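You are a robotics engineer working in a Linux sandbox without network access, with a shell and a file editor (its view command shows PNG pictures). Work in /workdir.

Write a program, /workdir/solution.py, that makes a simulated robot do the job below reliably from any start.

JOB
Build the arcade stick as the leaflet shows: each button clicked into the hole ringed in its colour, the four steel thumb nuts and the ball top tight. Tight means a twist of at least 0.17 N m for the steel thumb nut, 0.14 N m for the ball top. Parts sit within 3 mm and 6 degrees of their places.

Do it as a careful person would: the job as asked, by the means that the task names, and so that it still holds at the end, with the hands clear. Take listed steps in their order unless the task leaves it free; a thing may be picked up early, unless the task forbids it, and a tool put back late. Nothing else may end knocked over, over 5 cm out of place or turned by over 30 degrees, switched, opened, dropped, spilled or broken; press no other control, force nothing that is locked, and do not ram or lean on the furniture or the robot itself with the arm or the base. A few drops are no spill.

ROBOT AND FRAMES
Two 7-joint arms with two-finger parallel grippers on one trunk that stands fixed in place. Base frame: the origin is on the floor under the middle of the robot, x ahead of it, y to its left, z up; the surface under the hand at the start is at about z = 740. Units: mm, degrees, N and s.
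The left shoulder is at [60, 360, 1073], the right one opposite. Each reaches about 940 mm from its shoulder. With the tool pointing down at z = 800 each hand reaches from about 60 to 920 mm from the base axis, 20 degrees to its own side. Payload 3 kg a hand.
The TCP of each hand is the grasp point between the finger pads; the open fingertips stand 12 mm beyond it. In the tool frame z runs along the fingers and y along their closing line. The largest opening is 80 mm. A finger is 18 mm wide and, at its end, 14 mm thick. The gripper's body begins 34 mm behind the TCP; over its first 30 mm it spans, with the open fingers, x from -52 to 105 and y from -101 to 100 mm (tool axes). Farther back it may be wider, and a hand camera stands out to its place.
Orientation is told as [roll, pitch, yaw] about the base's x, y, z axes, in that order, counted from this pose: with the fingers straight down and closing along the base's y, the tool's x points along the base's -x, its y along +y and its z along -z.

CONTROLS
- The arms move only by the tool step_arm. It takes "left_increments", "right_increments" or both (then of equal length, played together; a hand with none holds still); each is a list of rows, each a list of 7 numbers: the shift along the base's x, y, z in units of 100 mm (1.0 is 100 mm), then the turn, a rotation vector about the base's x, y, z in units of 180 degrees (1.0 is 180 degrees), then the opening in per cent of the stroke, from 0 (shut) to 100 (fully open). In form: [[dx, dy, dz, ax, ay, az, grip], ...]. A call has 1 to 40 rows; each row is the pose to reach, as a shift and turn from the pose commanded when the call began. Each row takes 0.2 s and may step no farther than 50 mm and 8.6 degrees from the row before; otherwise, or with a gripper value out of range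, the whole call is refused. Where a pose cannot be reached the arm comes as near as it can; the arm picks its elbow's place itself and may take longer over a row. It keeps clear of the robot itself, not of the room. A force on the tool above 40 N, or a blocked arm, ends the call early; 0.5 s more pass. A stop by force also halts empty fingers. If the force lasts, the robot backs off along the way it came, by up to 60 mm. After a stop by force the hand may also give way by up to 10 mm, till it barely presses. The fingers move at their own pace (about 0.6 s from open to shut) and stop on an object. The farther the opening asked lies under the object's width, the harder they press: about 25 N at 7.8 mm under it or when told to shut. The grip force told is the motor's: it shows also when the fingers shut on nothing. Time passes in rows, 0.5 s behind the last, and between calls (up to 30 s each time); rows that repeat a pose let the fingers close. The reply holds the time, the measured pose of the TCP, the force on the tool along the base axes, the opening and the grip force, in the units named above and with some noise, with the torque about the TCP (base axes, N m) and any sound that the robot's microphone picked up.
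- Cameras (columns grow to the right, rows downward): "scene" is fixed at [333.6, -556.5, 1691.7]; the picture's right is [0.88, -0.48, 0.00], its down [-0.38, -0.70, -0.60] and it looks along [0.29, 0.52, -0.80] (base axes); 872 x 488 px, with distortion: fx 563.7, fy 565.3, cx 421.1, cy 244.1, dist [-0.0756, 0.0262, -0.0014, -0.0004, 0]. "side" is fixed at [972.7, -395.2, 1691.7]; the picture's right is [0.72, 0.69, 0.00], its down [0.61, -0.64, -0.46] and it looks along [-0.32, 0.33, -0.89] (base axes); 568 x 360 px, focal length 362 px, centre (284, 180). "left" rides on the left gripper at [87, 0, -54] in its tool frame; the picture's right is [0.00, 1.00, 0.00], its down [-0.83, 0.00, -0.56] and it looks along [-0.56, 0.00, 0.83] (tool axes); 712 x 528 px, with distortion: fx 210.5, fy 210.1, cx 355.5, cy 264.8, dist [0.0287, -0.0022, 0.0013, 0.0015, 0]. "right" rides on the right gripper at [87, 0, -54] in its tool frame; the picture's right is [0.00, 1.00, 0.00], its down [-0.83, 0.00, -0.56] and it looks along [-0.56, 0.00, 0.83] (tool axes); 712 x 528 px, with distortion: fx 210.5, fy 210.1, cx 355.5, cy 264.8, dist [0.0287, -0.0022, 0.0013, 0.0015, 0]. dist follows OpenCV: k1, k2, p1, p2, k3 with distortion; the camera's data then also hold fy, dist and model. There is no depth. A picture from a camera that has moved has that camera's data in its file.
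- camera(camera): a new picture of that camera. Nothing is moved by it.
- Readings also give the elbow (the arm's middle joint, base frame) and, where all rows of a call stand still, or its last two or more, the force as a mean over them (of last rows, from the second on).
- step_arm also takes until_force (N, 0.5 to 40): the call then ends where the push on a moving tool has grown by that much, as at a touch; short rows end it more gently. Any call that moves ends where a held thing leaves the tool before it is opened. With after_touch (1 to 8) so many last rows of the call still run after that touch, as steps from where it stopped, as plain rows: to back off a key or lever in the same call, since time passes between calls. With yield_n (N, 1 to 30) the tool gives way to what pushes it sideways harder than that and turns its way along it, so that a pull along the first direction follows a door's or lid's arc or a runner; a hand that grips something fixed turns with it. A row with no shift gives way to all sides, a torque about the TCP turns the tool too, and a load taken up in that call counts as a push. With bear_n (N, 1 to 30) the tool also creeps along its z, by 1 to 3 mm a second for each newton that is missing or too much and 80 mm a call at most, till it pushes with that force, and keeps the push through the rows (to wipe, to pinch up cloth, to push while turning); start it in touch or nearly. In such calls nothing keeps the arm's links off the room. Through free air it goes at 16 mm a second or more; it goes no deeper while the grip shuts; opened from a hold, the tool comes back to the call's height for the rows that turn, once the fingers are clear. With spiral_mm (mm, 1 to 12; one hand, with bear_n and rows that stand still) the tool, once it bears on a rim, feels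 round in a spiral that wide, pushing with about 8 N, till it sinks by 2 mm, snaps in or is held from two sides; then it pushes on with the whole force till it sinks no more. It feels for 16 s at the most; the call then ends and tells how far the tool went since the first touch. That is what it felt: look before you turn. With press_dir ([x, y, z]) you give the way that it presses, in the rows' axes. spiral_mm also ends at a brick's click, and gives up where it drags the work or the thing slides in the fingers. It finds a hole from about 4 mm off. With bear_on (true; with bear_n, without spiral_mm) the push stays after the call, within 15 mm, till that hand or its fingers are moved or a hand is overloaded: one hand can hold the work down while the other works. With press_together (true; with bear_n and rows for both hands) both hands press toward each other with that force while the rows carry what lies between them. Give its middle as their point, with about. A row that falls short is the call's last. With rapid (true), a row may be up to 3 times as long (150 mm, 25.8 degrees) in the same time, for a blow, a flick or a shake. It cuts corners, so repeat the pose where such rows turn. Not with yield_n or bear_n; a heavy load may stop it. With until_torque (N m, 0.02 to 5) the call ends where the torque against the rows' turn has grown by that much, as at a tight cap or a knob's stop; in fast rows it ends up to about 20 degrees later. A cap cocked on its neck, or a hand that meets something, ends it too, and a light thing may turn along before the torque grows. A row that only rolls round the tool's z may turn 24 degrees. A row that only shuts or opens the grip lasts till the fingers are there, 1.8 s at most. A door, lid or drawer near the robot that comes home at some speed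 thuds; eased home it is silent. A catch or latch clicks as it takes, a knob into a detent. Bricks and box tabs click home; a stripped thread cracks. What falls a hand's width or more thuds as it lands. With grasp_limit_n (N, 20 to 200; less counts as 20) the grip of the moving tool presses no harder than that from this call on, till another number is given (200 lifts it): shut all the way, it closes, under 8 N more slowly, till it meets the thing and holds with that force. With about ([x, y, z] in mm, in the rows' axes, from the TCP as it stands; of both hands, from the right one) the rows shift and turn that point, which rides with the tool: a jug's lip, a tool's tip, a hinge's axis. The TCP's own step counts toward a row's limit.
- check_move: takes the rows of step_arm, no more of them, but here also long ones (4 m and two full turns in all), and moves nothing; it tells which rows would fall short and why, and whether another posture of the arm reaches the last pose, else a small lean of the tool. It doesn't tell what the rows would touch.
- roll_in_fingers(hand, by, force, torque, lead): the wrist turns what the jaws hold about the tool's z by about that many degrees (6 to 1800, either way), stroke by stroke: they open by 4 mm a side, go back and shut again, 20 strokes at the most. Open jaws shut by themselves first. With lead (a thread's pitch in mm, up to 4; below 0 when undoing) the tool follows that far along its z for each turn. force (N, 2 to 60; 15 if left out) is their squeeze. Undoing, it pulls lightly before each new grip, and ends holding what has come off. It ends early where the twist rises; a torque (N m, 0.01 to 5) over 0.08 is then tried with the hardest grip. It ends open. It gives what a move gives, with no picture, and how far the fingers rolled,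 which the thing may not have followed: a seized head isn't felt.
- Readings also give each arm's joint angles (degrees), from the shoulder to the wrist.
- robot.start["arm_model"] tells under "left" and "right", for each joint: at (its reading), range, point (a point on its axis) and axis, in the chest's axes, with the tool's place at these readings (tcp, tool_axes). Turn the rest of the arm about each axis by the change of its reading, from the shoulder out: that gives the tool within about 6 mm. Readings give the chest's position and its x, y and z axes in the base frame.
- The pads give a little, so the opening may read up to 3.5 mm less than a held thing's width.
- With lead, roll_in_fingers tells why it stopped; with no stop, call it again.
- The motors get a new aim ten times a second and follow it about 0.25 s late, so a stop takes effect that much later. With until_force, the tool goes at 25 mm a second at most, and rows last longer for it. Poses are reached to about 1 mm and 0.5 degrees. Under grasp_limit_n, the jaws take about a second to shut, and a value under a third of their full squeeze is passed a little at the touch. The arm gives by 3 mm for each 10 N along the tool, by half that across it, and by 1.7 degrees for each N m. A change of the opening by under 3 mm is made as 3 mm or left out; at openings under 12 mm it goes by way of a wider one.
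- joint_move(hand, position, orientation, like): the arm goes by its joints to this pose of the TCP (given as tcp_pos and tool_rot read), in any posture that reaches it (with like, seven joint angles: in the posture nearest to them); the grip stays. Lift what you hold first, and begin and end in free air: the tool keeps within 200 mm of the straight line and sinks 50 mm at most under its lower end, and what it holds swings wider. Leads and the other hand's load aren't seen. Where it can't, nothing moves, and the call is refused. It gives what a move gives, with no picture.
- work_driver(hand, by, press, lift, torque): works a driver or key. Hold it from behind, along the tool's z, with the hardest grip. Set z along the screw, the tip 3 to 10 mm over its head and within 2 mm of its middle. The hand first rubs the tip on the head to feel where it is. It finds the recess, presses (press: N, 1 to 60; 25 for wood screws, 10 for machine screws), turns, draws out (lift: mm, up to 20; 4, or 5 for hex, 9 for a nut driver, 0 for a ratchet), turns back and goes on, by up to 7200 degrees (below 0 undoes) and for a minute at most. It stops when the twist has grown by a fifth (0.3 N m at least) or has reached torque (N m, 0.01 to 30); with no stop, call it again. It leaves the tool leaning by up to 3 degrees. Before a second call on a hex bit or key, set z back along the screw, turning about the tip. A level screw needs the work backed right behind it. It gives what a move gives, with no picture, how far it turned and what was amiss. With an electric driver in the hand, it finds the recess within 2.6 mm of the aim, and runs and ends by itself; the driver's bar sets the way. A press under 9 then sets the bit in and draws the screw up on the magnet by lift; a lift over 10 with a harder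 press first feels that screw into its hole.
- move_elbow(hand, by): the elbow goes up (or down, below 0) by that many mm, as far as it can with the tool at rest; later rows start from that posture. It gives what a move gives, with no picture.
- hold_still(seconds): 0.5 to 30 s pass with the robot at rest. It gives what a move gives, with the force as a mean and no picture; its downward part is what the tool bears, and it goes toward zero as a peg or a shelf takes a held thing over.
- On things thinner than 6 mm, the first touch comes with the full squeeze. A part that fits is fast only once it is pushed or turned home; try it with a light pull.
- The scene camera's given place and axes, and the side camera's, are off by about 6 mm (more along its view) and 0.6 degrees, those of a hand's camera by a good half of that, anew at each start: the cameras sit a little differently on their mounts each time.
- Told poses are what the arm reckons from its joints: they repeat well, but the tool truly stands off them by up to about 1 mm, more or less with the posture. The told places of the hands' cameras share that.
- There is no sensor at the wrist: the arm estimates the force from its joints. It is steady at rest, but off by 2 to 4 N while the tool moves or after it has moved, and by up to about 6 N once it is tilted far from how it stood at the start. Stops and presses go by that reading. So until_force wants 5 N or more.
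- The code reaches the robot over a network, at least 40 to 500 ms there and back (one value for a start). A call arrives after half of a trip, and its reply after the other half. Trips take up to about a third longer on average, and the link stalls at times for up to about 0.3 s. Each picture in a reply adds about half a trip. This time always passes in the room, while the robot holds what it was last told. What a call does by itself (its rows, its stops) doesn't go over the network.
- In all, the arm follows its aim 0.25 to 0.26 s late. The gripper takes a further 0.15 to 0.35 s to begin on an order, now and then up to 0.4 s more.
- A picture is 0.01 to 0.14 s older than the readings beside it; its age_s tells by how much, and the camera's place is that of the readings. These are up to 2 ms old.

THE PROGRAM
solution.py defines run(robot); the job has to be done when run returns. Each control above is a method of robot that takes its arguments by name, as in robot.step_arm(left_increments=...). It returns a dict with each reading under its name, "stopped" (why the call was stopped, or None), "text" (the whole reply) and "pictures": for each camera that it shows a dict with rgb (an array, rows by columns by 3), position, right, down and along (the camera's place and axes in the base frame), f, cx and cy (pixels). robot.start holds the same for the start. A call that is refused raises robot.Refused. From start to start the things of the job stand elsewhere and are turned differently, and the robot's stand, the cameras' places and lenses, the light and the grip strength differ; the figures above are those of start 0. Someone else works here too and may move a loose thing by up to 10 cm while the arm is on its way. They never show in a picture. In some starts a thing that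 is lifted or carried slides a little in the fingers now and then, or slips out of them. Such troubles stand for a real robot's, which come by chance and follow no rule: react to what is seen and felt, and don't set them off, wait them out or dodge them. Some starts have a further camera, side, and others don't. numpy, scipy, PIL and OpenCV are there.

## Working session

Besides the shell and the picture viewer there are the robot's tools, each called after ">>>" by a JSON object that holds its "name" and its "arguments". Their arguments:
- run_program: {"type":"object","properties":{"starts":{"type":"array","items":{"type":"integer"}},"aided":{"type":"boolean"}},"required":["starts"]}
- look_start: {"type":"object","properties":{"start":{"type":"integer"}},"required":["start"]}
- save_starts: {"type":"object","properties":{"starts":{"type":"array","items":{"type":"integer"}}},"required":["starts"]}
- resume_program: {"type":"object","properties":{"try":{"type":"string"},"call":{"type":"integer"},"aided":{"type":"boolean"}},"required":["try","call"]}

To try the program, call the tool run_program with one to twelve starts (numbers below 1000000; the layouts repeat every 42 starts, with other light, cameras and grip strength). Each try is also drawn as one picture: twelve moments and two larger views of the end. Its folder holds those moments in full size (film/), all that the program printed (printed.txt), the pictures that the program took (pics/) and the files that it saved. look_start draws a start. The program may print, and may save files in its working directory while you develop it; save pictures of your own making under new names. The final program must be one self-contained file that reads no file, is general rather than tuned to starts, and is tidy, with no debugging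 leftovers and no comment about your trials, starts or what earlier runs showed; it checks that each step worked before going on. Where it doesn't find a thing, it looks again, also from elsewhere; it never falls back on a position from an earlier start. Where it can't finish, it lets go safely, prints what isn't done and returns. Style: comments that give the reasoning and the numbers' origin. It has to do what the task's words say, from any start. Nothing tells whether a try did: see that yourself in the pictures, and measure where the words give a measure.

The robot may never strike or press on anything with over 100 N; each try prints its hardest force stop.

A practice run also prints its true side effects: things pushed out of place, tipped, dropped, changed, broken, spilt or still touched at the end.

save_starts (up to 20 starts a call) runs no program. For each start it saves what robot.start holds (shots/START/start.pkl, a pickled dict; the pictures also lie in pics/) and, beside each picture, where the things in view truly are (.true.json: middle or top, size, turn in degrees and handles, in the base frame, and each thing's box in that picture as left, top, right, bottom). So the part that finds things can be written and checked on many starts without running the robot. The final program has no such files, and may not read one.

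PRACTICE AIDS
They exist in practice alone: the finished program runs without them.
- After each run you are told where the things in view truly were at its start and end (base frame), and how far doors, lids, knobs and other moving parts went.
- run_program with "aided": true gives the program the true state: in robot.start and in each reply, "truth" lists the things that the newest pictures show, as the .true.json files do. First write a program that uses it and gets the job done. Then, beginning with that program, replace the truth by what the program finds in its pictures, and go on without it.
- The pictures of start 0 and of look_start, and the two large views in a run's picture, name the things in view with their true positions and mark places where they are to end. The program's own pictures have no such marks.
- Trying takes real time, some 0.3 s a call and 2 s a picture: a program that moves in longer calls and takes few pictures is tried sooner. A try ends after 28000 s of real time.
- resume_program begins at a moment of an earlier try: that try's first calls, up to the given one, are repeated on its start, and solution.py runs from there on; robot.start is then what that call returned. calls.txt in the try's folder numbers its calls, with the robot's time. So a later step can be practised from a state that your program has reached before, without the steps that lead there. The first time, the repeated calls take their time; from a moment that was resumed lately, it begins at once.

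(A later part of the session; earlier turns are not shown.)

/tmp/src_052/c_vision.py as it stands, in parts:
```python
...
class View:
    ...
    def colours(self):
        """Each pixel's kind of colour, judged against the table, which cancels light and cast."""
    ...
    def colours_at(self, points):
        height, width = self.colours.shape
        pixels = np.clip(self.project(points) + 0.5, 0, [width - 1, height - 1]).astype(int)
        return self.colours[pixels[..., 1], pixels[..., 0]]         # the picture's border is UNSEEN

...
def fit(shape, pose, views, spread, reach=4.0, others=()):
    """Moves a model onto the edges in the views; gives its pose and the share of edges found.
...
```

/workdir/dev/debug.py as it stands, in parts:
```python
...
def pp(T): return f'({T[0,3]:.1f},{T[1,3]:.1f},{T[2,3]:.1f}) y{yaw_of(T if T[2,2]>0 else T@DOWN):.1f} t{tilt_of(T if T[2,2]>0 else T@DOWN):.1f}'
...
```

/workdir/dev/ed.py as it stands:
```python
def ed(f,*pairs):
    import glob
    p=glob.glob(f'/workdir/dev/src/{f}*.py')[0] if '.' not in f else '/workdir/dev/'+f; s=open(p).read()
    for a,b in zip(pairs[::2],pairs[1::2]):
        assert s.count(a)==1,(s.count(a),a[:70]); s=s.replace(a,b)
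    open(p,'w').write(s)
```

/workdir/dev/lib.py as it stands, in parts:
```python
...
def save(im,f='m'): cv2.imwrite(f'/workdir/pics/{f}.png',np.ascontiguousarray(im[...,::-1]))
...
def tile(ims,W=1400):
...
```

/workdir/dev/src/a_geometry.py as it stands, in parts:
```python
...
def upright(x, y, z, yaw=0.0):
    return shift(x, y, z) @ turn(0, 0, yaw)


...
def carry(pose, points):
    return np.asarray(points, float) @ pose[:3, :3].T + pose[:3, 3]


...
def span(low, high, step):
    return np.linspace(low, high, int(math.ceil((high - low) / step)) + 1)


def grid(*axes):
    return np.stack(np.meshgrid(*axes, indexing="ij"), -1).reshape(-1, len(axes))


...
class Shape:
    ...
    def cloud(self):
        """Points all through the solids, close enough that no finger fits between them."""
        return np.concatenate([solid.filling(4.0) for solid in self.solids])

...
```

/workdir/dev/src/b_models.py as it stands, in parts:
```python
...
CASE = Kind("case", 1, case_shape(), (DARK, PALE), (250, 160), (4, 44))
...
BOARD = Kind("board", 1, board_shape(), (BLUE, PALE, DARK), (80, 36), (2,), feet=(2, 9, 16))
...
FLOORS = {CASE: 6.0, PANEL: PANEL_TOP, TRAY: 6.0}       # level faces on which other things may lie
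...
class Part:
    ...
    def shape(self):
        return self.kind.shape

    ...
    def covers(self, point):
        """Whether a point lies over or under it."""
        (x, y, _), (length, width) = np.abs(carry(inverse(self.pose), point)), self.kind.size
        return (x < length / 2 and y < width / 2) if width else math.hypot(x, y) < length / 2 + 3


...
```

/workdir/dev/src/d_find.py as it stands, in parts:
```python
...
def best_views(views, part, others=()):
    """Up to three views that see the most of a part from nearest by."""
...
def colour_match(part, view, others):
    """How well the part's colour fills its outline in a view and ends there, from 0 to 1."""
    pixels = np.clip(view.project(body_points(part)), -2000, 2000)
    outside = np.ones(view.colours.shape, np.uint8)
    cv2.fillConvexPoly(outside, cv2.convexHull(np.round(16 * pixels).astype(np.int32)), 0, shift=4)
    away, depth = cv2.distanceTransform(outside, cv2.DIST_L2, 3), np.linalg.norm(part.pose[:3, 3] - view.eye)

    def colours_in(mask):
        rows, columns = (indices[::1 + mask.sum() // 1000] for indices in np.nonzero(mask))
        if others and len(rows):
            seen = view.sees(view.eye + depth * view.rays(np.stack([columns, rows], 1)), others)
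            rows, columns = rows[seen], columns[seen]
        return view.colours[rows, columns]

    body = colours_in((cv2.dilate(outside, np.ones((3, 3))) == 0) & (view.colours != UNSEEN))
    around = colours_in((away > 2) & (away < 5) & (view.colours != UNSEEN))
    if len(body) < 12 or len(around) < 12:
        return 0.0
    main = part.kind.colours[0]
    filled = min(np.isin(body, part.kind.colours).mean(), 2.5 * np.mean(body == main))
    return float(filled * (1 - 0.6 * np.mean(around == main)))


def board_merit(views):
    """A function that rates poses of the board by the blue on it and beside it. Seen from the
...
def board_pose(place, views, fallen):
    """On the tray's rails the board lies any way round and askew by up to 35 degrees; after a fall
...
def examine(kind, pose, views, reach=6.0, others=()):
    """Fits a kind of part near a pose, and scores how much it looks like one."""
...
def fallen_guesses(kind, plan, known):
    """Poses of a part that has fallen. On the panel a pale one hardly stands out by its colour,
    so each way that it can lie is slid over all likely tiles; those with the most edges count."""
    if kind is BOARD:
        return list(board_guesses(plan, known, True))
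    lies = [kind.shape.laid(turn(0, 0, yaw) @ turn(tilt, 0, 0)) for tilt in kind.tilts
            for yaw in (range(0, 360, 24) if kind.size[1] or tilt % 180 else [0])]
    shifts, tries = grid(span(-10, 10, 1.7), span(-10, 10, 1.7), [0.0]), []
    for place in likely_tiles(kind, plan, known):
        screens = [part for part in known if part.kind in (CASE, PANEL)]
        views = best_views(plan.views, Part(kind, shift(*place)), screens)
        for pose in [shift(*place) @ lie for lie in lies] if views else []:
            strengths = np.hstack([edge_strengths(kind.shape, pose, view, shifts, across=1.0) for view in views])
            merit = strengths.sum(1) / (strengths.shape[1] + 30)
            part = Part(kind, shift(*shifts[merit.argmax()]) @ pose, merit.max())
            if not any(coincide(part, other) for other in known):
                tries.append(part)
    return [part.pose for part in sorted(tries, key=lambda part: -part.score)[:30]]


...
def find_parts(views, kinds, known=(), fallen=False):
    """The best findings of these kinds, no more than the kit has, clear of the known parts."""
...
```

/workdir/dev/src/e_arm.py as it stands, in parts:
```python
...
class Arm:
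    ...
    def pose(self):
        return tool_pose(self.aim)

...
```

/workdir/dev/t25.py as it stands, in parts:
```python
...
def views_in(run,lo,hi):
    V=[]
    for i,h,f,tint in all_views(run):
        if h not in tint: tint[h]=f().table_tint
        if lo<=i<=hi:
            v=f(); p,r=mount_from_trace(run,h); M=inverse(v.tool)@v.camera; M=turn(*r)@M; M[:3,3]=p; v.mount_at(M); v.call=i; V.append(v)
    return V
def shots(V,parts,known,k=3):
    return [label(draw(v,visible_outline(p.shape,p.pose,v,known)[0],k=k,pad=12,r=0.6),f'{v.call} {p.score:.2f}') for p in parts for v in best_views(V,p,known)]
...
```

```bash
cd /workdir/dev; cat src/h_job.py; cat build.py; cat traces.py; cat t25.py t26.py
```

```text
# ---------------------------------------------------------------- the job

PANEL_Z = RIM_Z + PANEL_TOP
LEVER_Z = 6.0
TIP_Z = LEVER_Z + SHAFT_TOP
HOVER = 20.0        # from this high a held part doesn't hide its place from the camera
STROKE = 13 * 23    # degrees, in rows of 23: what the wrist can turn with some range to spare

# Where to try next when a part lands on an edge: the middle, then two rings round it.
FEELING = [(0.0, 0.0)] + [(radius * math.cos(angle), radius * math.sin(angle)) for radius, count in ((0.8, 6), (1.6, 10))
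                          for angle in np.arange(count) * 2 * math.pi / count]


@dataclasses.dataclass(eq=False)
class Seat:
    """A part's place, in the case's frame."""
    kind: Kind
    place: tuple
    entry: float            # height over the seat at which the part may first touch something
    halt: float = 0.0       # height at which lowering ends: on a thread or on catches, or to let the part fall
    yaws: tuple = ANY_YAW   # the turns that are as good
    twist: float = 0.0      # what it is screwed down with
    squeeze: float = 200.0  # the grip's limit for that, at which the fingers slip before the thread suffers


class Job(Bench):
    def __init__(self, robot):
        super().__init__(robot)
        self.rings = {}
        self.doubts = []        # what was done, but could not be checked

    def locate(self, view, arm):
        """Fits the case, or the panel once that covers it, and moves all that is built with it."""
        base = next((part for part in self.built if part.kind is PANEL), self.built[0])
        screens = [part for part in self.built if part.kind not in (CASE, PANEL)]
        if arm.held:
            screens.append(Part(arm.held.kind, view.tool @ arm.held.pose))
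        pose = slide(base.shape, base.pose, [view], 6, screens)
        pose, found = fit(base.shape, pose, [view], (2, 2, 1, 0, 0, 1), 4, screens)
        if found < 0.5:
            raise Trouble(f"the {base.kind.name} is not where it was")
        moved = upright(*pose[:3, 3], yaw_of(pose)) @ inverse(base.pose)
        for part in self.built:
            part.pose = moved @ part.pose

    def seat_pose(self, seat, yaw):
        pose = self.built[0].pose @ upright(*seat.place, yaw)
        if seat.place[:2] == LEVER_HOLE and seat.kind is not LEVER:
            pose[:2, 3] = self.known(LEVER).pose[:2, 3]
        return pose

    def locate_shaft(self, view, arm):
        """The lever has some play in the case, so its shaft is sighted by itself."""
        lever = self.known(LEVER)
        screens = [part for part in self.built if part.kind not in (CASE, LEVER)]
        screens.append(Part(arm.held.kind, view.tool @ arm.held.pose))
        lever.pose, _ = fit(lever.shape, lever.pose, [view], (1.5, 1.5, 0, 0, 0, 0), 3, screens)

    def mount(self, seat):
        """Fetches a part, sets it in at its seat and checks that it is there."""
        fall = seat.halt if seat.kind is WASHER else 0
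        grasp = self.fetch(seat.kind, [raised(self.seat_pose(seat, yaw), fall) for yaw in seat.yaws])
        arm, yaw = grasp.arm, yaw_of(inverse(self.built[0].pose) @ grasp.target)
        if seat.kind is PANEL:
            self.fixtures.append(Part(PANEL_REST, grasp.part.pose))
        if seat.twist:      # begin with the wrist wound back as far as it goes
            yaw += YAW_PLAY - 2 - arm.twist(grasp.target @ grasp.hold)

        def home():
            return self.seat_pose(seat, yaw) @ inverse(arm.held.pose)

        on_shaft = seat.kind in (SLEEVE, WASHER, BALL)
        if seat.kind is not PANEL:      # the panel hides the case, which was located just before
            view = self.peer(arm, home(), PEER_Z - 15)
            self.check_held(arm, view)
            self.locate(view, arm)
            if on_shaft:
                self.locate_shaft(view, arm)
        self.travel(arm, raised(home(), seat.entry + HOVER))
        view = arm.look()
        self.check_held(arm, view)
        if on_shaft:
            self.locate_shaft(view, arm)
        arm.heard = ""
        if seat.twist:
            self.start_thread(arm, seat, home())
            self.screw(arm, seat)
        else:
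            self.lower(arm, seat, home())
            if seat.kind.name.endswith("button"):
                self.click(arm, home())
            self.let_go(arm, grasp.opening)
        self.built.append(Part(seat.kind, self.seat_pose(seat, yaw)))
        self.check_seated(arm)

    def check_held(self, arm, view):
        """Measures how far the held part has slid down; a thin plate may also tip between the pads."""
        held, flat = arm.held, arm.held.kind in (PANEL, BOARD, WASHER)
        spread, reach = ((0.3, 0.2, 2, 2, 2, 0.5), 6) if flat else ((0.05, 0.05, 1, 0, 0, 0), 2.5)
        tries = [fit(held.shape, shift(*-slid * view.tool[2, :3]) @ held.pose, [view.from_tool()], spread, reach)
                 for slid in np.arange(0, 9, 1.5)]
        pose, score = max(tries, key=lambda pair: pair[1] - 0.03 * np.linalg.norm((pair[0] - held.pose)[:3, 3]))
        if score < 0.35:
            raise Trouble(f"the {held.kind.name} has shifted in the fingers")
        held.pose, held.score = pose, score

    def lower(self, arm, seat, home):
        """Lets the held part down to where it halts, and feels round where it lands on an edge."""
        height, enough = seat.entry + 2, seat.halt + min(5, (seat.entry - seat.halt) / 2)
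        end = seat.halt - (0 if seat.kind is WASHER else 4)
        for x, y in FEELING:
            tool = home @ shift(x, y, 0)
            arm.move(at_height(arm.pose, home[2, 3] + height + 2), pace=8)
            arm.settle(raised(tool, height + 2))
            height = end + arm.touch(raised(tool, end), pace=1 if height - end < 16 else 2)
            if height < enough:
                return
        raise Trouble(f"the {seat.kind.name} does not go in")

    def click(self, arm, home):
        """Pushes a button home. Its catches take at about 10 N, so the touch before may have done it."""
        for force in (18, 28):
            arm.play([(aim, 0) for aim in arm.rows_to([at_height(arm.pose, home[2, 3] - 12)], 1.5)], until_force=force)
            if "snap" in arm.heard:
                return
        raise Trouble("no click was heard")

    def start_thread(self, arm, seat, home):
        """Sets the held part on its thread under a light push, which is 4 mm of the arm's give.

        A nut is first set on the stud's tip off its middle; it is on when it has sunk from there
        (by 2 mm). The lever has play enough to find the ball's hole by itself, in a small circle.
        """
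        pushed = raised(home, seat.entry - 4)
        first = pushed @ shift(0, 3.5 * (seat.kind is NUT), 0)
        arm.move(raised(first, 8), pace=8)
        arm.settle(raised(first, 5.5))
        arm.move(first, pace=1, rest=2)
        if seat.kind is BALL:
            return arm.move(*(pushed @ shift(x, y, 0) for x, y in FEELING[1:7]), pushed, pace=1, rest=2)
        on_tip = arm.told()[2, 3]
        for x, y in FEELING:
            arm.move(pushed @ shift(x, y, 0), pace=1, rest=2)
            if arm.told()[2, 3] < on_tip - 1:
                return None
        raise Trouble(f"the {seat.kind.name} does not find its stud")

    def screw(self, arm, seat):
        """Turns the part about its own axis, stroke by stroke, till the fingers slip on it."""
        start, hold, wide = arm.told() @ arm.held.pose, inverse(arm.held.pose), arm.held_width + 10
        first, arm.held = arm.aim_for(arm.told()), None
        strokes = math.ceil((seat.halt / PITCH + 0.5) * 360 / STROKE)

        def swing(end, stroke, opening, pause=None):
            """Rolls to an angle of the stroke, and follows the thread; first 3 rows may stand with another opening."""
            begin, depth = (first - arm.aim)[[5, 2]]
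            way = np.linspace((begin, depth), (end, min(stroke * STROKE / 360 * PITCH, seat.halt)),
                              math.ceil(abs(end - begin) / 23.01) + 1)
            aims = [arm.aim_for(raised(start @ turn(0, 0, -angle), -down) @ hold) for angle, down in way]
            arm.play([(aims[0], pause)] * 3 * (pause is not None) + [(aim, opening) for aim in aims[1:]])

        def take_anew(stroke):
            swing(0, stroke, wide, wide)
            if abs(arm.grip(0, grasp_limit_n=seat.squeeze) - arm.held_width) > 2.5:
                raise Trouble(f"the {seat.kind.name} has come off its thread")

        for stroke in range(strokes):
            swing(STROKE, stroke + 1, 0)
            take_anew(stroke + 1)
        for _ in range(3):
            # Fingers that shut while they turn bite harder than sliding ones: a weak grip needs that.
            if seat.kind is NUT and arm.read("finger_force") < 33:
                for blow in range(9):
                    swing((blow % 3 + 1) * STROKE / 3, strokes, 0, wide - 4)
                    if blow % 3 == 2:
                        take_anew(strokes)
            if arm.feels_twist(seat.twist):
                return
            take_anew(strokes)
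            swing(STROKE, strokes, 0)
            take_anew(strokes)
        self.doubts.append(f"a {seat.kind.name} is screwed down, but its twist could not be felt")
        arm.grip(wide)

    def shows_seated(self, view, part):
        """Whether a part's edges are seen within 3 mm and 6 degrees of its place."""
        screens = [other for other in self.built if other is not part]
        pose, found = fit(part.shape, part.pose, [view], (2, 2, 0.3, 0, 0, 3 if part.kind.size[1] else 0), 5, screens)
        say('seated', part.kind.name, round(found, 2), (pose - part.pose)[:3, 3], round(yaw_of(inverse(part.pose) @ pose), 1))
        return found > 0.3 and gap(pose, part.pose) < 3 and abs(yaw_of(inverse(part.pose) @ pose)) < 6

    def check_seated(self, arm):
        """Looks at the part that was just set in. If it isn't seen there, it may have fallen off."""
        part, tool = self.built[-1], arm.pose
        for height in (10, 35):
            view = self.peer(arm, tool, PEER_Z + height)
            self.locate(view, arm)
            if self.shows_seated(view, part):
                return
        self.built.remove(part)
        self.seek(arm, *part.pose[:2, 3])
        if part.kind not in self.missing():
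            raise Trouble(f"the {part.kind.name} has not stayed in its place")
        self.built.append(part)
        self.doubts.append(f"a {part.kind.name} was felt to go in, but is not clearly seen in its place")

    def read_rings(self):
        """Which colour rings which big hole; the kit has two buttons of each."""
        arm, panel = self.at_work, self.known(PANEL)
        view = self.look_from(arm, *carry(panel.pose, [40, 0, 0])[:2] + [60, 0], 130, 0)
        self.locate(view, arm)
        seen = [view.colours_at(carry(panel.pose, circle(x, y, PANEL_TOP, 16.5)[0])) for x, y in BIG_HOLES]
        colours = 2 * list(BUTTONS)
        _, picks = linear_sum_assignment([[-np.mean(ring == colour) for colour in colours] for ring in seen])
        self.rings = {hole: BUTTONS[colours[pick]] for hole, pick in zip(BIG_HOLES, picks)}

    def recover(self):
        """Empties the hand, and finds again what has fallen or was moved."""
        arm, place = self.at_work, self.at_work.told()[:2, 3]
        self.unload(arm)
        self.seek(arm, *place)

    def insist(self, seat):
        """Mounts a part; after a trouble it tidies up and tries again."""
        for attempt in range(6):
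            try:
                if attempt:
                    self.recover()
                return self.mount(seat)
            except Missing:
                raise
            except Trouble as trouble:
                print(f"{seat.kind.name}: {trouble}")
        raise Trouble(f"the {seat.kind.name} could not be set in")

    def build(self):
        self.survey()
        self.insist(Seat(BOARD, (45, -5, 14), 6, yaws=(0,)))
        self.insist(Seat(LEVER, (*LEVER_HOLE, LEVER_Z), 10, yaws=(0, 90, 180, 270)))
        self.insist(Seat(PANEL, (0, 0, RIM_Z), STUD_TOP - RIM_Z, yaws=(0,)))
        self.read_rings()
        for stud in STUDS:
            self.insist(Seat(NUT, (*stud, PANEL_Z), STUD_TOP - PANEL_Z, 6.1, twist=0.18))
        for hole in BIG_HOLES + SMALL_HOLES:
            self.insist(Seat(self.rings.get(hole, SMALL_BUTTON), (*hole, PANEL_Z - 22.6), 22, 2))
        self.insist(Seat(SLEEVE, (*LEVER_HOLE, 43.6), TIP_Z - 43.6))
        self.insist(Seat(WASHER, (*LEVER_HOLE, PANEL_Z), TIP_Z - PANEL_Z, 4))
        self.insist(Seat(BALL, (*LEVER_HOLE, TIP_Z - 8), 8, 6.5, twist=0.16, squeeze=25))


    def withdraw(self):
        """Ends with empty hands, out of the way."""
        for step in (self.unload, self.park) if self.at_work else ():
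            try:
                step(self.at_work)
            except Trouble as trouble:
                print(f"While withdrawing: {trouble}")

    def undone(self):
        counts = {kind: kind.count - sum(part.kind is kind for part in self.built) for kind in KINDS if kind not in (CASE, TRAY)}
        return [f"{count} x {kind.name}" for kind, count in counts.items() if count]


def run(robot):
    job = Job(robot)
    try:
        job.build()
    except Trouble as trouble:
        print(f"Stopped: {trouble}.")
    job.withdraw()
    for doubt in job.doubts:
        print(f"Not sure: {doubt}.")
    print(f"Not done, still to be set in: {', '.join(job.undone())}." if job.undone() else "The arcade stick is built.")
import glob,sys
s=''.join(open(f).read() for f in sorted(glob.glob('/workdir/dev/src/*.py')))
a=sys.argv[1:]
if a[:1]!=['final']:
    src=(glob.glob(f'/workdir/runs/{a[0]}')[0],int(a[1])) if len(a)>1 and a[0]!='-' else (None,0)
    s+=open('/workdir/dev/debug.py').read().replace("exec(open('/workdir/dev/traces.py').read())",open('/workdir/dev/traces.py').read())+f'\nRESUME={src!r}\n'
    if len(a)>2: s+=open(a[2]).read()
compile(s,'solution.py','exec'); open('/workdir/solution.py','w').write(s); print(len(s.split('\n')),'lines')
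trace(Bench,'survey',lambda r,s:'case '+pp(s.built[0].pose)+' mounts '+' '.join(str(a.mount[:3,3])+str(rotvec_of(a.mount@inverse(a.told_mount))) for a in s.arms))
trace(Bench,'take_stock',lambda r,s,*a:'; '.join(f'{p.kind.name[:6]} {p.pose[0,3]:.0f},{p.pose[1,3]:.0f} {p.score:.2f}' for p in s.loose)+' MISSING '+str([k.name for k in KINDS if k.count>sum(p.kind is k for p in s.loose+s.built+s.fixtures)]))
trace(Bench,'best_grasp',lambda g,s,parts,targets=None,ignored=():f'{parts[0].kind.name} mounting={bool(targets)} '+(f'{g.arm.name} cost {g.cost:.1f} w{g.width:.1f} at {pp(g.part.pose@g.hold)} to {pp(g.target@g.hold)}' if g else 'none'))
trace(Bench,'follow',lambda r,s,p,v,reach:pp(p.pose)+f' {LAST[0].score:.2f} {r}')
LAST=[None]
_ex=examine
def examine(*a,**k):
    LAST[0]=_ex(*a,**k); return LAST[0]
trace(Bench,'fit_held',lambda r,s,a,*x,**k:f'{a.held.pose[:3,3]} {rotvec_of(a.held.pose@DOWN)} {a.held.score:.2f} w{a.read("grip_width")} f{a.read("finger_force")}')
trace(Job,'check_held',lambda r,s,a,*x,**k:f'{a.held.pose[:3,3]} {rotvec_of(a.held.pose@DOWN)} {a.held.score:.2f} w{a.read("grip_width")}')
trace(Job,'locate',lambda r,s,*a,**k:pp(s.built[0].pose))
trace(Job,'locate_shaft',lambda r,s,*a,**k:str(carry(inverse(s.built[0].pose),s.known(LEVER).pose[:3,3])))
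trace(Arm,'touch',lambda r,a,*x,**k:f'left {r:.1f} {pp(a.told())} F{a.read("contact_force")} {"stop" if a.reply["stopped"] else ""} '+' '.join(l for l in a.reply['text'].split('\n') if 'heard' in l))
for _n in ('mount','lower','click','screw','put_down','pick'): trace(Job if hasattr(Job,_n) and _n in Job.__dict__ else Bench,_n,lambda r,*a,**k:'ok')
trace(Job,'recover',lambda r,s:'done')
trace(Job,'read_rings',lambda r,s:str([k.name[:3] for k in s.rings.values()]))
trace(Arm,'can_follow',lambda r,a,p:'' if r else 'NO '+TAPE.log[-1][2]['text'][:120])
trace(Arm,'lift_elbow',lambda r,a:str(a.read('joint angles').round()) if TAPE.log[-1][0]=='move_elbow' else '')

trace(Arm,'feels_twist',lambda r,a,t:f'{r} '+str([x for x in a.reply['text'].split('\n') if x.startswith(('fingers r','strokes'))]))
trace(Job,'start_thread',lambda r,s,a,seat,home:f'{(a.told()-home)[:3,3]} F{a.read("contact_force")} '+str([x[-22:] for x in a.reply['text'].split('\n') if 'first touch' in x]))

trace(Arm,'unwind',lambda r,a:str(a.read('joint angles').round()))
trace(Bench,'search',lambda r,a:'done')
from t16 import *
def views_in(run,lo,hi):
    V=[]
    for i,h,f,tint in all_views(run):
        if h not in tint: tint[h]=f().table_tint
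        if lo<=i<=hi:
            v=f(); p,r=mount_from_trace(run,h); M=inverse(v.tool)@v.camera; M=turn(*r)@M; M[:3,3]=p; v.mount_at(M); v.call=i; V.append(v)
    return V
def shots(V,parts,known,k=3):
    return [label(draw(v,visible_outline(p.shape,p.pose,v,known)[0],k=k,pad=12,r=0.6),f'{v.call} {p.score:.2f}') for p in parts for v in best_views(V,p,known)]
if __name__=='__main__':
  ims=[]
  for run,lo,hi,kind,c in (('049_start43',58,86,BOARD,(595,100.4)),('049_start46',83,110,BOARD,(595,100)),('049_start51',58,86,BOARD,(595,100.3)),('049_start45',627,634,BUTTONS[BLUE],(590,47))):
    V=views_in(run,lo,hi); known=[Part(CASE,upright(*c,740,-90))]
    if kind is not BOARD: known.append(Part(PANEL,upright(*c,786,-90)))
    t0=time.time(); P=find_parts(V,[kind],known,True); print(run,len(V),f'{time.time()-t0:.1f}s',[(p.middle,pp(p.pose),round(p.score,2)) for p in P])
    ims+=shots(V,P,known)
  save(tile(ims))
from t25 import *
V=views_in('049_start43',58,86); known=[Part(CASE,upright(595,100.4,740,-90))]
print([(v.call,v.eye.round()) for v in V])
plan=Plan(V)
blue = np.max([plan.share((BLUE,), [height]) for height in (2,9,16,25,35,45)], axis=0); print(spots(blue, np.ones_like(blue), 70, 0, 4, 530))
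W=best_views(V,Part(BOARD,upright(550,161,762))); print([v.call for v in W])
for place in ((550,161,762),(550,161,774)):
  for views in (W,[v for v in V if v.call in (61,64,77,79,83,85)]):
    p=board_pose(place,views,True); m=board_merit(views); e=examine(BOARD,p,V,7,known); print(pp(p),m(p[None,:3,:3],p[None,:3,3]),pp(e.pose),e.score)
V=views_in('049_start45',627,634); known=[Part(CASE,upright(590,47,740,-90)),Part(PANEL,upright(590,47,786,-90))]; K=BUTTONS[BLUE]
print([(v.call,v.eye.round()) for v in V]); plan=Plan(V)
print(list(likely_tiles(K,plan,known)))
G=fallen_guesses(K,plan,known); P=sorted([examine(K,g,V,5,known) for g in G],key=lambda p:-p.score)
for p in P[:3]: print(pp(p.pose),p.score)
save(tile(shots(V,P[:3],known,4)))
```

```bash
cd /workdir/dev; cat debug.py; cat x9.py; cat t16.py | head -60; cat lib.py; cat tr.sh
```

```text
# ================= DEBUG (dev only)
import pickle, sys, time, traceback, os
np.set_printoptions(precision=2,suppress=True,linewidth=220)
def pp(T): return f'({T[0,3]:.1f},{T[1,3]:.1f},{T[2,3]:.1f}) y{yaw_of(T if T[2,2]>0 else T@DOWN):.1f} t{tilt_of(T if T[2,2]>0 else T@DOWN):.1f}'
class Done(Exception): pass
class Tape:
    """logs the calls; the first ones may be answered from an earlier run's log"""
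    def __init__(s,robot,src=None,upto=0):
        s.r=robot; s.src=src; s.upto=upto; s.Refused=robot.Refused if robot else RuntimeError
        s.old=pickle.load(open(src+'/log.pkl','rb')) if src else None
        s.start=s.fill(0) if src else robot.start
        s.log=[('start',{},s.old[0][2] if src else s.strip(s.start,0))]
    def strip(s,r,n):
        r=dict(r); r['pictures']={k:{**{a:b for a,b in p.items() if a!='rgb'},'file':f'{os.getcwd()}/pics/{n:03d}_{k}.png'} for k,p in r.get('pictures',{}).items()}; return r
    def fill(s,n):
        r=dict(s.old[n][2]); r['pictures']={k:{**p,'rgb':s.load(n,p) if n else None} for k,p in r['pictures'].items()}; return r
    def load(s,n,p):
        import glob
        d=os.path.dirname(p['file']); mine=[i for i,(a,_,r) in enumerate(s.old) if a=='camera' and os.path.dirname(next(iter(r['pictures'].values()))['file'])==d]
        fs=sorted(glob.glob(d+'/*.png'),key=lambda f:int(os.path.basename(f).split('_')[0]))
        return cv2.imread(fs[len(fs)-len(mine)+mine.index(n)])[...,::-1]
    def __getattr__(s,name):
        def g(**k):
            n=len(s.log)
            if s.src and n<=s.upto:
                if n>=len(s.old): raise Done('end of tape')
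                if s.old[n][0]!=name: raise Done(f'tape differs at {n}: {s.old[n][0]} vs {name}')
                s.log.append(s.old[n]); return s.fill(n)
            if s.r is None: raise Done('end')
            r=getattr(s.r,name)(**k); s.log.append((name,k,s.strip(r,n)))
            if r.get('stopped') and 'until_force' not in k and 'until_torque' not in k: say('STOP',name,r['stopped'])
            return r
        return g
TAPE=None; TRACE=[]
def say(*a):
    t=next(r['time_s'] for _,_,r in TAPE.log[::-1] if 'time_s' in r)
    TRACE.append(f'{len(TAPE.log)-1} {t:.0f}s '+' '.join(str(x) for x in a))
    if ECHO: print(TRACE[-1])
ECHO=False
def trace(owner,name,show):
    if not hasattr(owner,name): return
    f=getattr(owner,name)
    def g(*a,**k):
        try: r=f(*a,**k)
        except Trouble as e: say(name,'TROUBLE',e); raise
        try:
            t=show(r,*a,**k)
            if t: say(name,t)
        except Exception as e: say(name,'trace error',repr(e))
        return r
    setattr(owner,name,g)
exec(open('/workdir/dev/traces.py').read())
_run=run
def run(robot,src=None,upto=0):
    global TAPE
    TAPE=Tape(robot,src or RESUME[0],upto or RESUME[1]); t0=time.time()
    try: _run(TAPE)
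    except Done as e: say('DONE',e)
    except Exception: print(traceback.format_exc()[-200:]); say(traceback.format_exc())
    finally:
        if robot:
            pickle.dump(TAPE.log,open('log.pkl','wb')); open('trace.txt','w').write('\n'.join(TRACE)+'\n')
            print('calls',len(TAPE.log),'real',round(time.time()-t0),'cpu',round(time.process_time()))

def raw(robot):
    robot=robot.r
    st=dict(robot.start); st['pictures']={h:robot.camera(camera=h)['pictures'][h] for h in ('left','right')}
    class R:
        start=st
        def __getattr__(s,n): return getattr(robot,n)
    return robot,Arm(R(),'right'),Arm(R(),'left')
def _run(robot):
    robot,r,l=raw(robot)
    ball=float(r.read('grip_width'))<40
    if not ball: r=l
    r.opening=0; T=r.told(); print(pp(T))
    T=upright(*((593.6,68.1,846.2) if ball else (528.5,214.1,811)),yaw_of(T@DOWN))@DOWN
    def truth(tag):
        t=robot.camera(camera=r.name).get('truth',[]); t=t['things'] if isinstance(t,dict) else t
        print(tag,[(x['name'],x['centre'],x['yaw']) for x in t if 'centre' in x and np.hypot(*(np.array(x['centre'][:2])-T[:2,3]))<12])
    truth('start')

    global ECHO; ECHO=True
    j=Job.__new__(Job); j.doubts=[]
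    r.held=Part(BALL,shift(0.39,0,19.65)@DOWN); r.held_width=32.3
    seat=Seat(BALL, (*LEVER_HOLE, TIP_Z - 8), 8, 6.8, twist=0.16, squeeze=25)
    T=upright(593.6,68.1,846.2,-126.1)@DOWN
    j.start_thread(r,seat,raised(T,-8))
    g=r.grip; r.mount=r.mount
    def grip(*a,**k):
        p=r.read('tcp_pos'); w=g(*a,**k); print(p,w,r.read('finger_force'),r.read('contact_force'),r.read('moment')); 
        t=robot.camera(camera=r.name).get('truth',[]); t=t['things'] if isinstance(t,dict) else t
        print([(x['name'][:5],x['centre'],x['yaw']) for x in t if x['name'][:4] in('leve','ball','cont') or 'ball' in x['name']]); return w
    r.grip=grip
    j.screw(r,seat); print(j.doubts)
    r.move(raised(r.pose,30),pace=8,opening=60); r.look()
from t4 import *
import re
def mount_from_trace(run,h):
    t=[l for l in open(glob.glob('/workdir/runs/'+run)[0]+'/trace.txt') if ' survey case' in l][0]
    v=[np.array(x.split(),float) for x in re.findall(r'\[([^\]]*)\]',t)]
    return v[0:2] if h=='right' else v[2:4]
def view_at(run,call):
    for i,h,f,tint in all_views(run):
        if i==call:
            tint[h]=np.zeros(2); v=f(); p,r=mount_from_trace(run,h); M=inverse(v.tool)@v.camera; M=turn(*r)@M; M[:3,3]=p; v.mount_at(M); return v
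if __name__=='__main__':
  for run,c in (('039_start6',123),('039_start6',126),('039_start5',117),('039_start5',120),('039_start8',101),('039_start8',104),('039_start2',148)):
    v=view_at(run,c).from_tool(); P0=shift(-3.95,3.51,3.61)@turn(0,0,58)@DOWN
    R=[]
    for ry in range(-8,9,2):
        for z in (0,3,6):
            p,s=fit(PANEL.shape,shift(0,0,z)@turn(0,ry,0)@P0,[v],(2,1,2,1,2,2),8)
            R.append((s,ry,z,p))
    R.sort(key=lambda r:-r[0]); s,ry,z,p=R[0]; print(run,c,round(s,2),p[:3,3],rotvec_of(p@inverse(P0)),sum(r[0]>s-0.05 for r in R),[ (r[1],r[2]) for r in R if r[0]>s-0.05])
"""dev helper: executes the source modules in one namespace"""
import glob,pickle,sys,time,json
for _f in sorted(glob.glob('/workdir/dev/src/*.py')): exec(compile(open(_f).read(),_f,'exec'))
if 'finger_shape' not in globals(): exec(open('/tmp/fs.py').read())
np.set_printoptions(precision=2,suppress=True,linewidth=200)
def told_tool(r,h):
    T=shift(*r[h+'_tcp_pos']); T[:3,:3]=Rotation.from_euler('xyz',r[h+'_tool_rot'],degrees=True).as_matrix()@np.diag([-1.,1,-1]); return T
def loadviews(d,by='tool'):
    log=pickle.load(open(d+'/log.pkl','rb')); V=[]; st=log[0][2]; tint={}
    M={h:inverse(told_tool(st,h))@camera_pose(st['pictures'][h]) for h in ('left','right')}
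    for i,(n,k,r) in enumerate(log):
        if 'left_tcp_pos' in r: last=r
        if n=='camera':
            h=k['camera']; pic=r['pictures'][h]
            v=View(pic,told_tool(last,h) if by=='tool' else camera_pose(pic)@inverse(M[h]),M[h],last[h+'_grip_width'],tint.get(h)); tint[h]=v.table_tint; v.hand=h; v.pic=pic; v.call=i; V.append(v)
    return V,M
def save(im,f='m'): cv2.imwrite(f'/workdir/pics/{f}.png',np.ascontiguousarray(im[...,::-1]))
def draw(v,P,k=3,pad=15,col=(0,255,255),g=0.7,box=None,r=0.8):
    uv=v.project(P)
    x0,y0,x1,y1=box or (max(0,int(uv[:,0].min())-pad),max(0,int(uv[:,1].min())-pad),min(712,int(uv[:,0].max())+pad),min(528,int(uv[:,1].max())+pad))
    im=cv2.resize((255*(v.rgb[y0:y1,x0:x1]/255.)**g).astype(np.uint8),None,fx=k,fy=k,interpolation=cv2.INTER_CUBIC)
    for u in uv-(x0,y0): cv2.circle(im,tuple(int(a) for a in np.clip((u*k+(k-1)/2)*16,-1e5,1e5)),int(16*r),col,-1,cv2.LINE_AA,4)
    return np.ascontiguousarray(im[::-1,::-1])
def tile(ims,W=1400):
    rows=[[]];x=0
    for im in ims:
        im=im[:,:W]
        if x+im.shape[1]>W: rows.append([]);x=0
        rows[-1].append(im);x+=im.shape[1]+2
    out=[]
    for r in rows:
        H=max(i.shape[0] for i in r); o=np.zeros((H+2,W,3),np.uint8);x=0
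        for i in r: o[:i.shape[0],x:x+i.shape[1]]=i; x+=i.shape[1]+2
        out.append(o)
    return np.vstack(out)
def label(im,t):
    im=np.ascontiguousarray(im); cv2.putText(im,str(t),(2,12),0,0.42,(0,0,0),3); cv2.putText(im,str(t),(2,12),0,0.42,(255,255,0),1); return im
def truth(s):
    out={}
    for f in sorted(glob.glob(f'/workdir/shots/{s%42}/pics/*.true.json')):
        for t in json.load(open(f))['things']: out[(t['name'],tuple(t['centre']))]=t
    return list(out.values())
def pp(T): return f'({T[0,3]:.1f},{T[1,3]:.1f},{T[2,3]:.1f}) yaw {yaw_of(T):.1f} tilt {tilt_of(T):.1f}'
PAL=np.array([(200,190,150),(255,0,0),(255,255,0),(0,60,255),(0,0,0),(255,255,255),(160,90,20),(120,0,120)],np.uint8)
#!/bin/bash
# tr.sh run [from-pattern] : condensed trace
awk -v p="${2:-.}" '$0~p{f=1} f' /workdir/runs/$1/trace.txt | grep -v -E "pick ok|lower ok|click ok|screw ok|put_down ok" | cut -c1-${W:-150}
```

```bash
cd /workdir/dev; python3 - <<'E'
from ed import ed
ed('d','''    main = part.kind.colours[0]
    filled = min(np.isin(body, part.kind.colours).mean(), 2.5 * np.mean(body == main))
    return float(filled * (1 - 0.6 * np.mean(around == main)))
''','''    main = part.kind.colours[0]
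    filled = min(np.isin(body, part.kind.colours).mean(), 2.5 * np.mean(body == main))
    blends_in = any(other.kind in FLOORS and other.kind.colours[0] == main and other.covers(part.middle) for other in others)
    return float(filled * (0.75 if blends_in else 1 - 0.6 * np.mean(around == main)))
''','''    """Poses of a part that has fallen. On the panel a pale one hardly stands out by its colour,
    so each way that it can lie is slid over all likely tiles; those with the most edges count."""''',
'''    """Poses of a part that has fallen. On the panel a pale one hardly stands out by its colour, so
    each way that it can lie is slid over all likely tiles, and rated by its edges and its colour."""''',
'''    shifts, tries = grid(span(-10, 10, 1.7), span(-10, 10, 1.7), [0.0]), []
''','''    shifts, tries = grid(span(-10, 10, 1.7), span(-10, 10, 1.7), [0.0]), []
    body = kind.shape.cloud[::1 + len(kind.shape.cloud) // 30]
''','''            merit = strengths.sum(1) / (strengths.shape[1] + 30)
''','''            filled = np.isin([view.colours_at(carry(pose, body) + shifts[:, None]) for view in views], kind.colours)
            merit = strengths.sum(1) / (strengths.shape[1] + 30) * filled.mean((0, 2)) ** 2
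''')
E
python3 t26.py; ls /workdir/runs | tail -30
```

```text
[(61, array([472., 168., 924.])), (64, array([467., 164., 924.])), (68, array([ 370., -146.,  939.])), (71, array([ 370., -416.,  938.])), (73, array([ 576., -417.,  938.])), (75, array([ 746., -376.,  938.])), (77, array([ 706., -156.,  938.])), (79, array([575., -66., 939.])), (82, array([370., 373., 944.])), (84, array([594., 534., 944.])), (86, array([705., 374., 945.]))]
[(np.float64(548.0), np.float64(164.0), 0.0), (np.float64(378.0), np.float64(48.0), 0.0), (np.float64(434.0), np.float64(-58.0), 0.0), (np.float64(856.0), np.float64(-26.0), 0.0)]
[61, 64, 79]
(547.1,162.4,770.6) yaw -28.2 tilt 32.3 [1.92] (552.8,164.0,761.1) yaw -20.4 tilt 32.2 0.5562542542747488
(547.2,162.4,770.4) yaw -28.2 tilt 32.4 [1.92] (541.5,156.3,768.5) yaw -28.3 tilt 29.2 0.35141398637335025
(547.1,162.4,770.5) yaw -28.3 tilt 32.4 [1.92] (541.3,156.3,768.9) yaw -28.1 tilt 29.2 0.35337032196003293
(547.2,162.4,770.3) yaw -28.3 tilt 32.5 [1.92] (541.1,156.3,769.3) yaw -28.3 tilt 29.3 0.36898254859711394
[(630, array([ 450., -104.,  922.])), (633, array([ 450., -104.,  923.]))]
[(np.float64(420.0), np.float64(-140.0), 740.0), (np.float64(420.0), np.float64(-120.0), 740.0), (np.float64(440.0), np.float64(-140.0), 740.0), (np.float64(440.0), np.float64(-120.0), 740.0), (np.float64(440.0), np.float64(-100.0), 740.0), (np.float64(460.0), np.float64(-140.0), 740.0), (np.float64(460.0), np.float64(-120.0), 740.0), (np.float64(540.0), np.float64(-60.0), np.float64(790.0)), (np.float64(540.0), np.float64(-40.0), np.float64(790.0)), (np.float64(540.0), np.float64(40.0), np.float64(790.0)), (np.float64(540.0), np.float64(60.0), np.float64(790.0)), (np.float64(540.0), np.float64(80.0), np.float64(790.0)), (np.float64(560.0), np.float64(-60.0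), np.float64(790.0)), (np.float64(560.0), np.float64(-40.0), np.float64(790.0)), (np.float64(560.0), np.float64(-20.0), np.float64(790.0)), (np.float64(560.0), np.float64(40.0), np.float64(790.0)), (np.float64(560.0), np.float64(60.0), np.float64(790.0)), (np.float64(560.0), np.float64(80.0), np.float64(790.0)), (np.float64(580.0), np.float64(-20.0), np.float64(790.0)), (np.float64(580.0), np.float64(0.0), np.float64(790.0)), (np.float64(600.0), np.float64(-40.0), np.float64(790.0)), (np.float64(600.0), np.float64(-20.0), np.float64(790.0))]
(447.1,-110.4,750.3) yaw -24.0 tilt 80.8 0.4440613606004137
(447.1,-110.4,750.3) yaw -24.0 tilt 80.8 0.4440613606004137
(435.8,-136.9,757.9) yaw 157.0 tilt 92.2 0.3073378990233147
039_start2
039_start5
039_start6
039_start8
040_start2
040_start5
040_start6
040_start8
041_start6
042_start2
043_start2
043_start5
043_start6
043_start8
044_start2
045_start8
046_start2
047_start8
048_start8
049_start43
049_start44
049_start45
049_start46
049_start47
049_start48
049_start50
049_start51
050_start43
051_start51
052_start43
```

```bash
cd /workdir/dev; cat > t27.py <<'E'
from t25 import *
ims=[]
for run,lo,hi,c,pl in (('049_start43',58,86,(595,100.4),(550,161,762)),('049_start46',83,110,(595,100),None),('049_start51',58,86,(595,100.3),None)):
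    V=views_in(run,lo,hi); known=[Part(CASE,upright(*c,740,-90))]
    if pl is None: pl=find_parts(V,[BOARD],known,True)[0].pose[:3,3]
    W=best_views(V,Part(BOARD,upright(*pl))); p=board_pose(pl,W,True); m=board_merit(W); M=lambda p:m(p[None,:3,:3],p[None,:3,3])
    e=examine(BOARD,p,V,7,known); f,fo=fit(BOARD.shape,p,W,(2,2,2,4,4,3),3,known)
    print(pp(p),M(p),'|',pp(e.pose),M(e.pose),e.score,'|',pp(f),M(f),fo)
    if run.endswith('43'):
      for q in (p,e.pose,f): ims+=shots(W,[Part(BOARD,q)],known,3)
save(tile(ims))
E
python3 t27.py
```

```text
(547.1,162.4,770.6) yaw -28.2 tilt 32.3 [1.92] | (552.8,164.0,761.1) yaw -20.4 tilt 32.2 [0.62] 0.5562542542747488 | (546.9,162.7,769.3) yaw -25.4 tilt 32.4 [1.82] 0.536144578313253
(577.8,23.0,759.0) yaw -126.1 tilt 25.3 [2.59] | (577.8,22.2,755.5) yaw -125.0 tilt 32.6 [2.27] 0.8840892728581713 | (577.7,22.2,755.6) yaw -124.9 tilt 31.9 [2.3] 0.9020979020979021
(703.4,57.1,761.6) yaw 141.5 tilt 178.0 [2.59] | (702.3,57.0,756.4) yaw -96.8 tilt 153.0 [2.3] 0.9722222222222222 | (703.0,56.3,761.9) yaw -148.7 tilt 175.7 [2.54] 0.6593406593406593
```

View /workdir/pics/m.png

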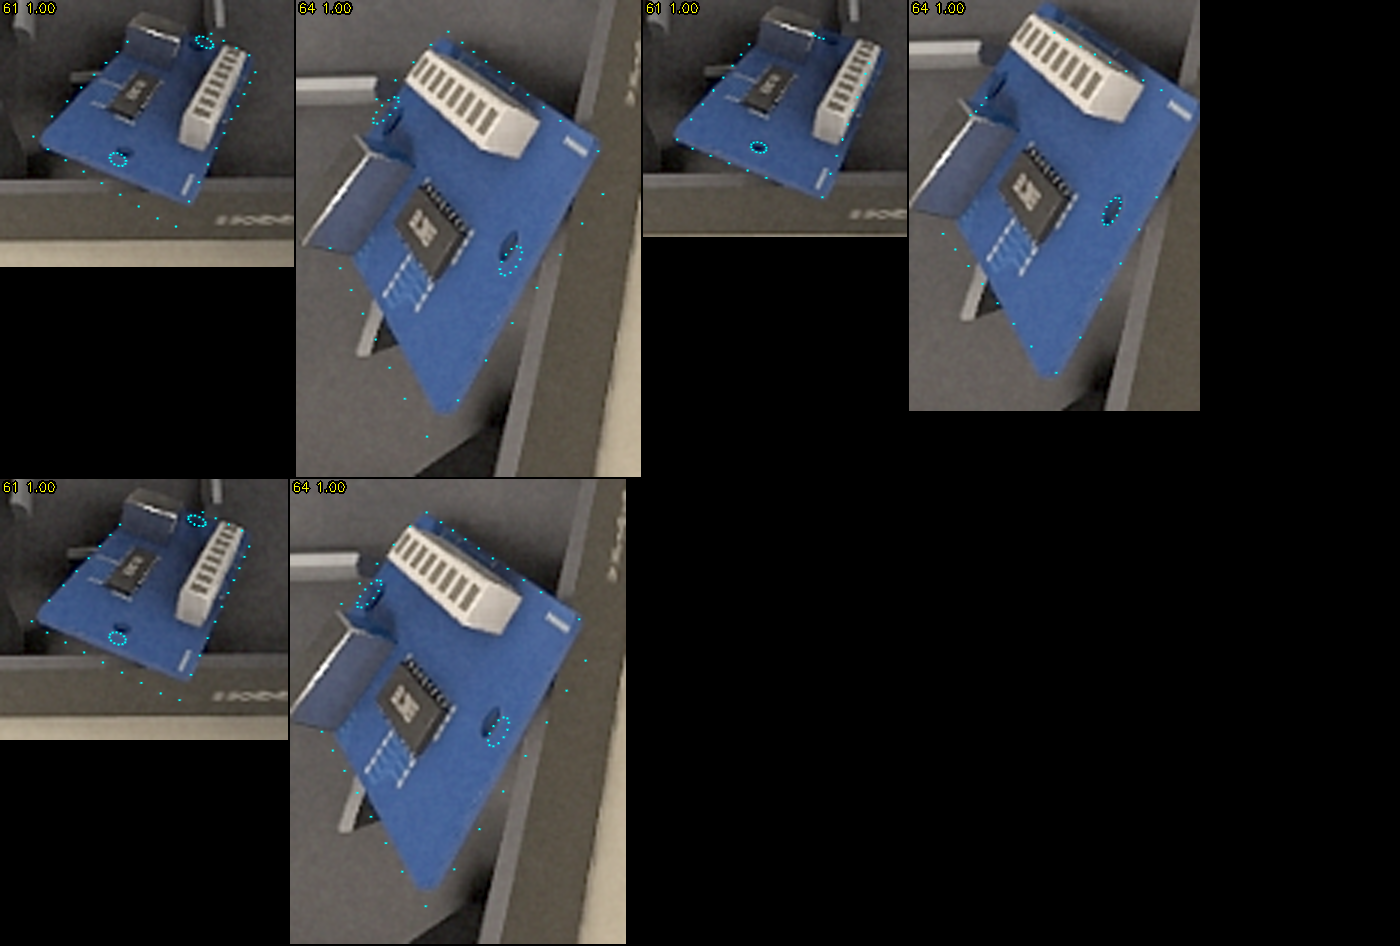

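```bash
cd /workdir/dev; W=120 ./tr.sh 049_start44 | grep -n -E "mount ok|read_rings|locate " | sed -n 1,40p | cut -c1-120
```

```text
9:58 114s locate (594.5,99.9,739.8) y-89.8 t0.0
12:69 132s locate (594.4,100.3,740.0) y-89.9 t0.0
14:69 132s mount ok
23:86 159s locate (594.7,100.1,740.0) y-89.9 t0.0
26:97 176s locate (594.8,100.1,739.7) y-89.8 t0.0
28:97 176s mount ok
36:119 212s locate (594.8,100.0,740.1) y-89.6 t0.0
38:119 212s mount ok
39:122 216s locate (595.0,100.1,740.1) y-89.7 t0.0
40:122 216s read_rings ['red', 'blu', 'yel', 'whi', 'blu', 'red', 'whi', 'yel']
47:136 244s locate (595.3,100.8,740.0) y-89.7 t0.0
59:161 306s locate (594.0,101.6,739.8) y-89.4 t0.0
66:195 419s locate (592.0,102.0,739.8) y-89.2 t0.0
68:195 419s mount ok
75:208 442s locate (592.2,101.7,740.0) y-89.1 t0.0
81:242 548s locate (592.0,102.2,740.0) y-89.2 t0.0
83:242 548s mount ok
90:257 576s locate (592.4,100.2,739.4) y-89.4 t0.0
97:292 684s locate (591.7,98.7,739.4) y-89.5 t0.0
99:292 684s mount ok
106:306 710s locate (591.9,98.9,740.1) y-89.5 t0.0
112:340 815s locate (591.8,97.3,740.4) y-89.7 t0.0
114:340 815s mount ok
121:354 840s locate (590.9,98.5,740.1) y-89.7 t0.0
124:366 860s locate (591.3,98.5,740.1) y-89.7 t0.0
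126:366 860s mount ok
133:380 881s locate (591.4,98.6,740.1) y-89.7 t0.0
136:392 901s locate (591.4,98.7,740.1) y-89.7 t0.0
138:392 901s mount ok
145:406 923s locate (591.0,98.0,740.0) y-89.7 t0.0
148:420 945s locate (590.9,98.1,740.0) y-89.7 t0.0
150:420 945s mount ok
157:434 968s locate (591.0,97.6,740.1) y-89.8 t0.0
160:448 991s locate (591.0,97.4,740.3) y-89.8 t0.0
162:448 991s mount ok
169:462 1014s locate (590.7,98.1,740.0) y-89.7 t0.0
172:473 1033s locate (590.5,97.7,740.0) y-89.7 t0.0
174:473 1033s mount ok
181:487 1053s locate (591.0,98.3,740.1) y-89.7 t0.0
184:499 1072s locate (591.0,98.3,739.9) y-89.8 t0.0
```

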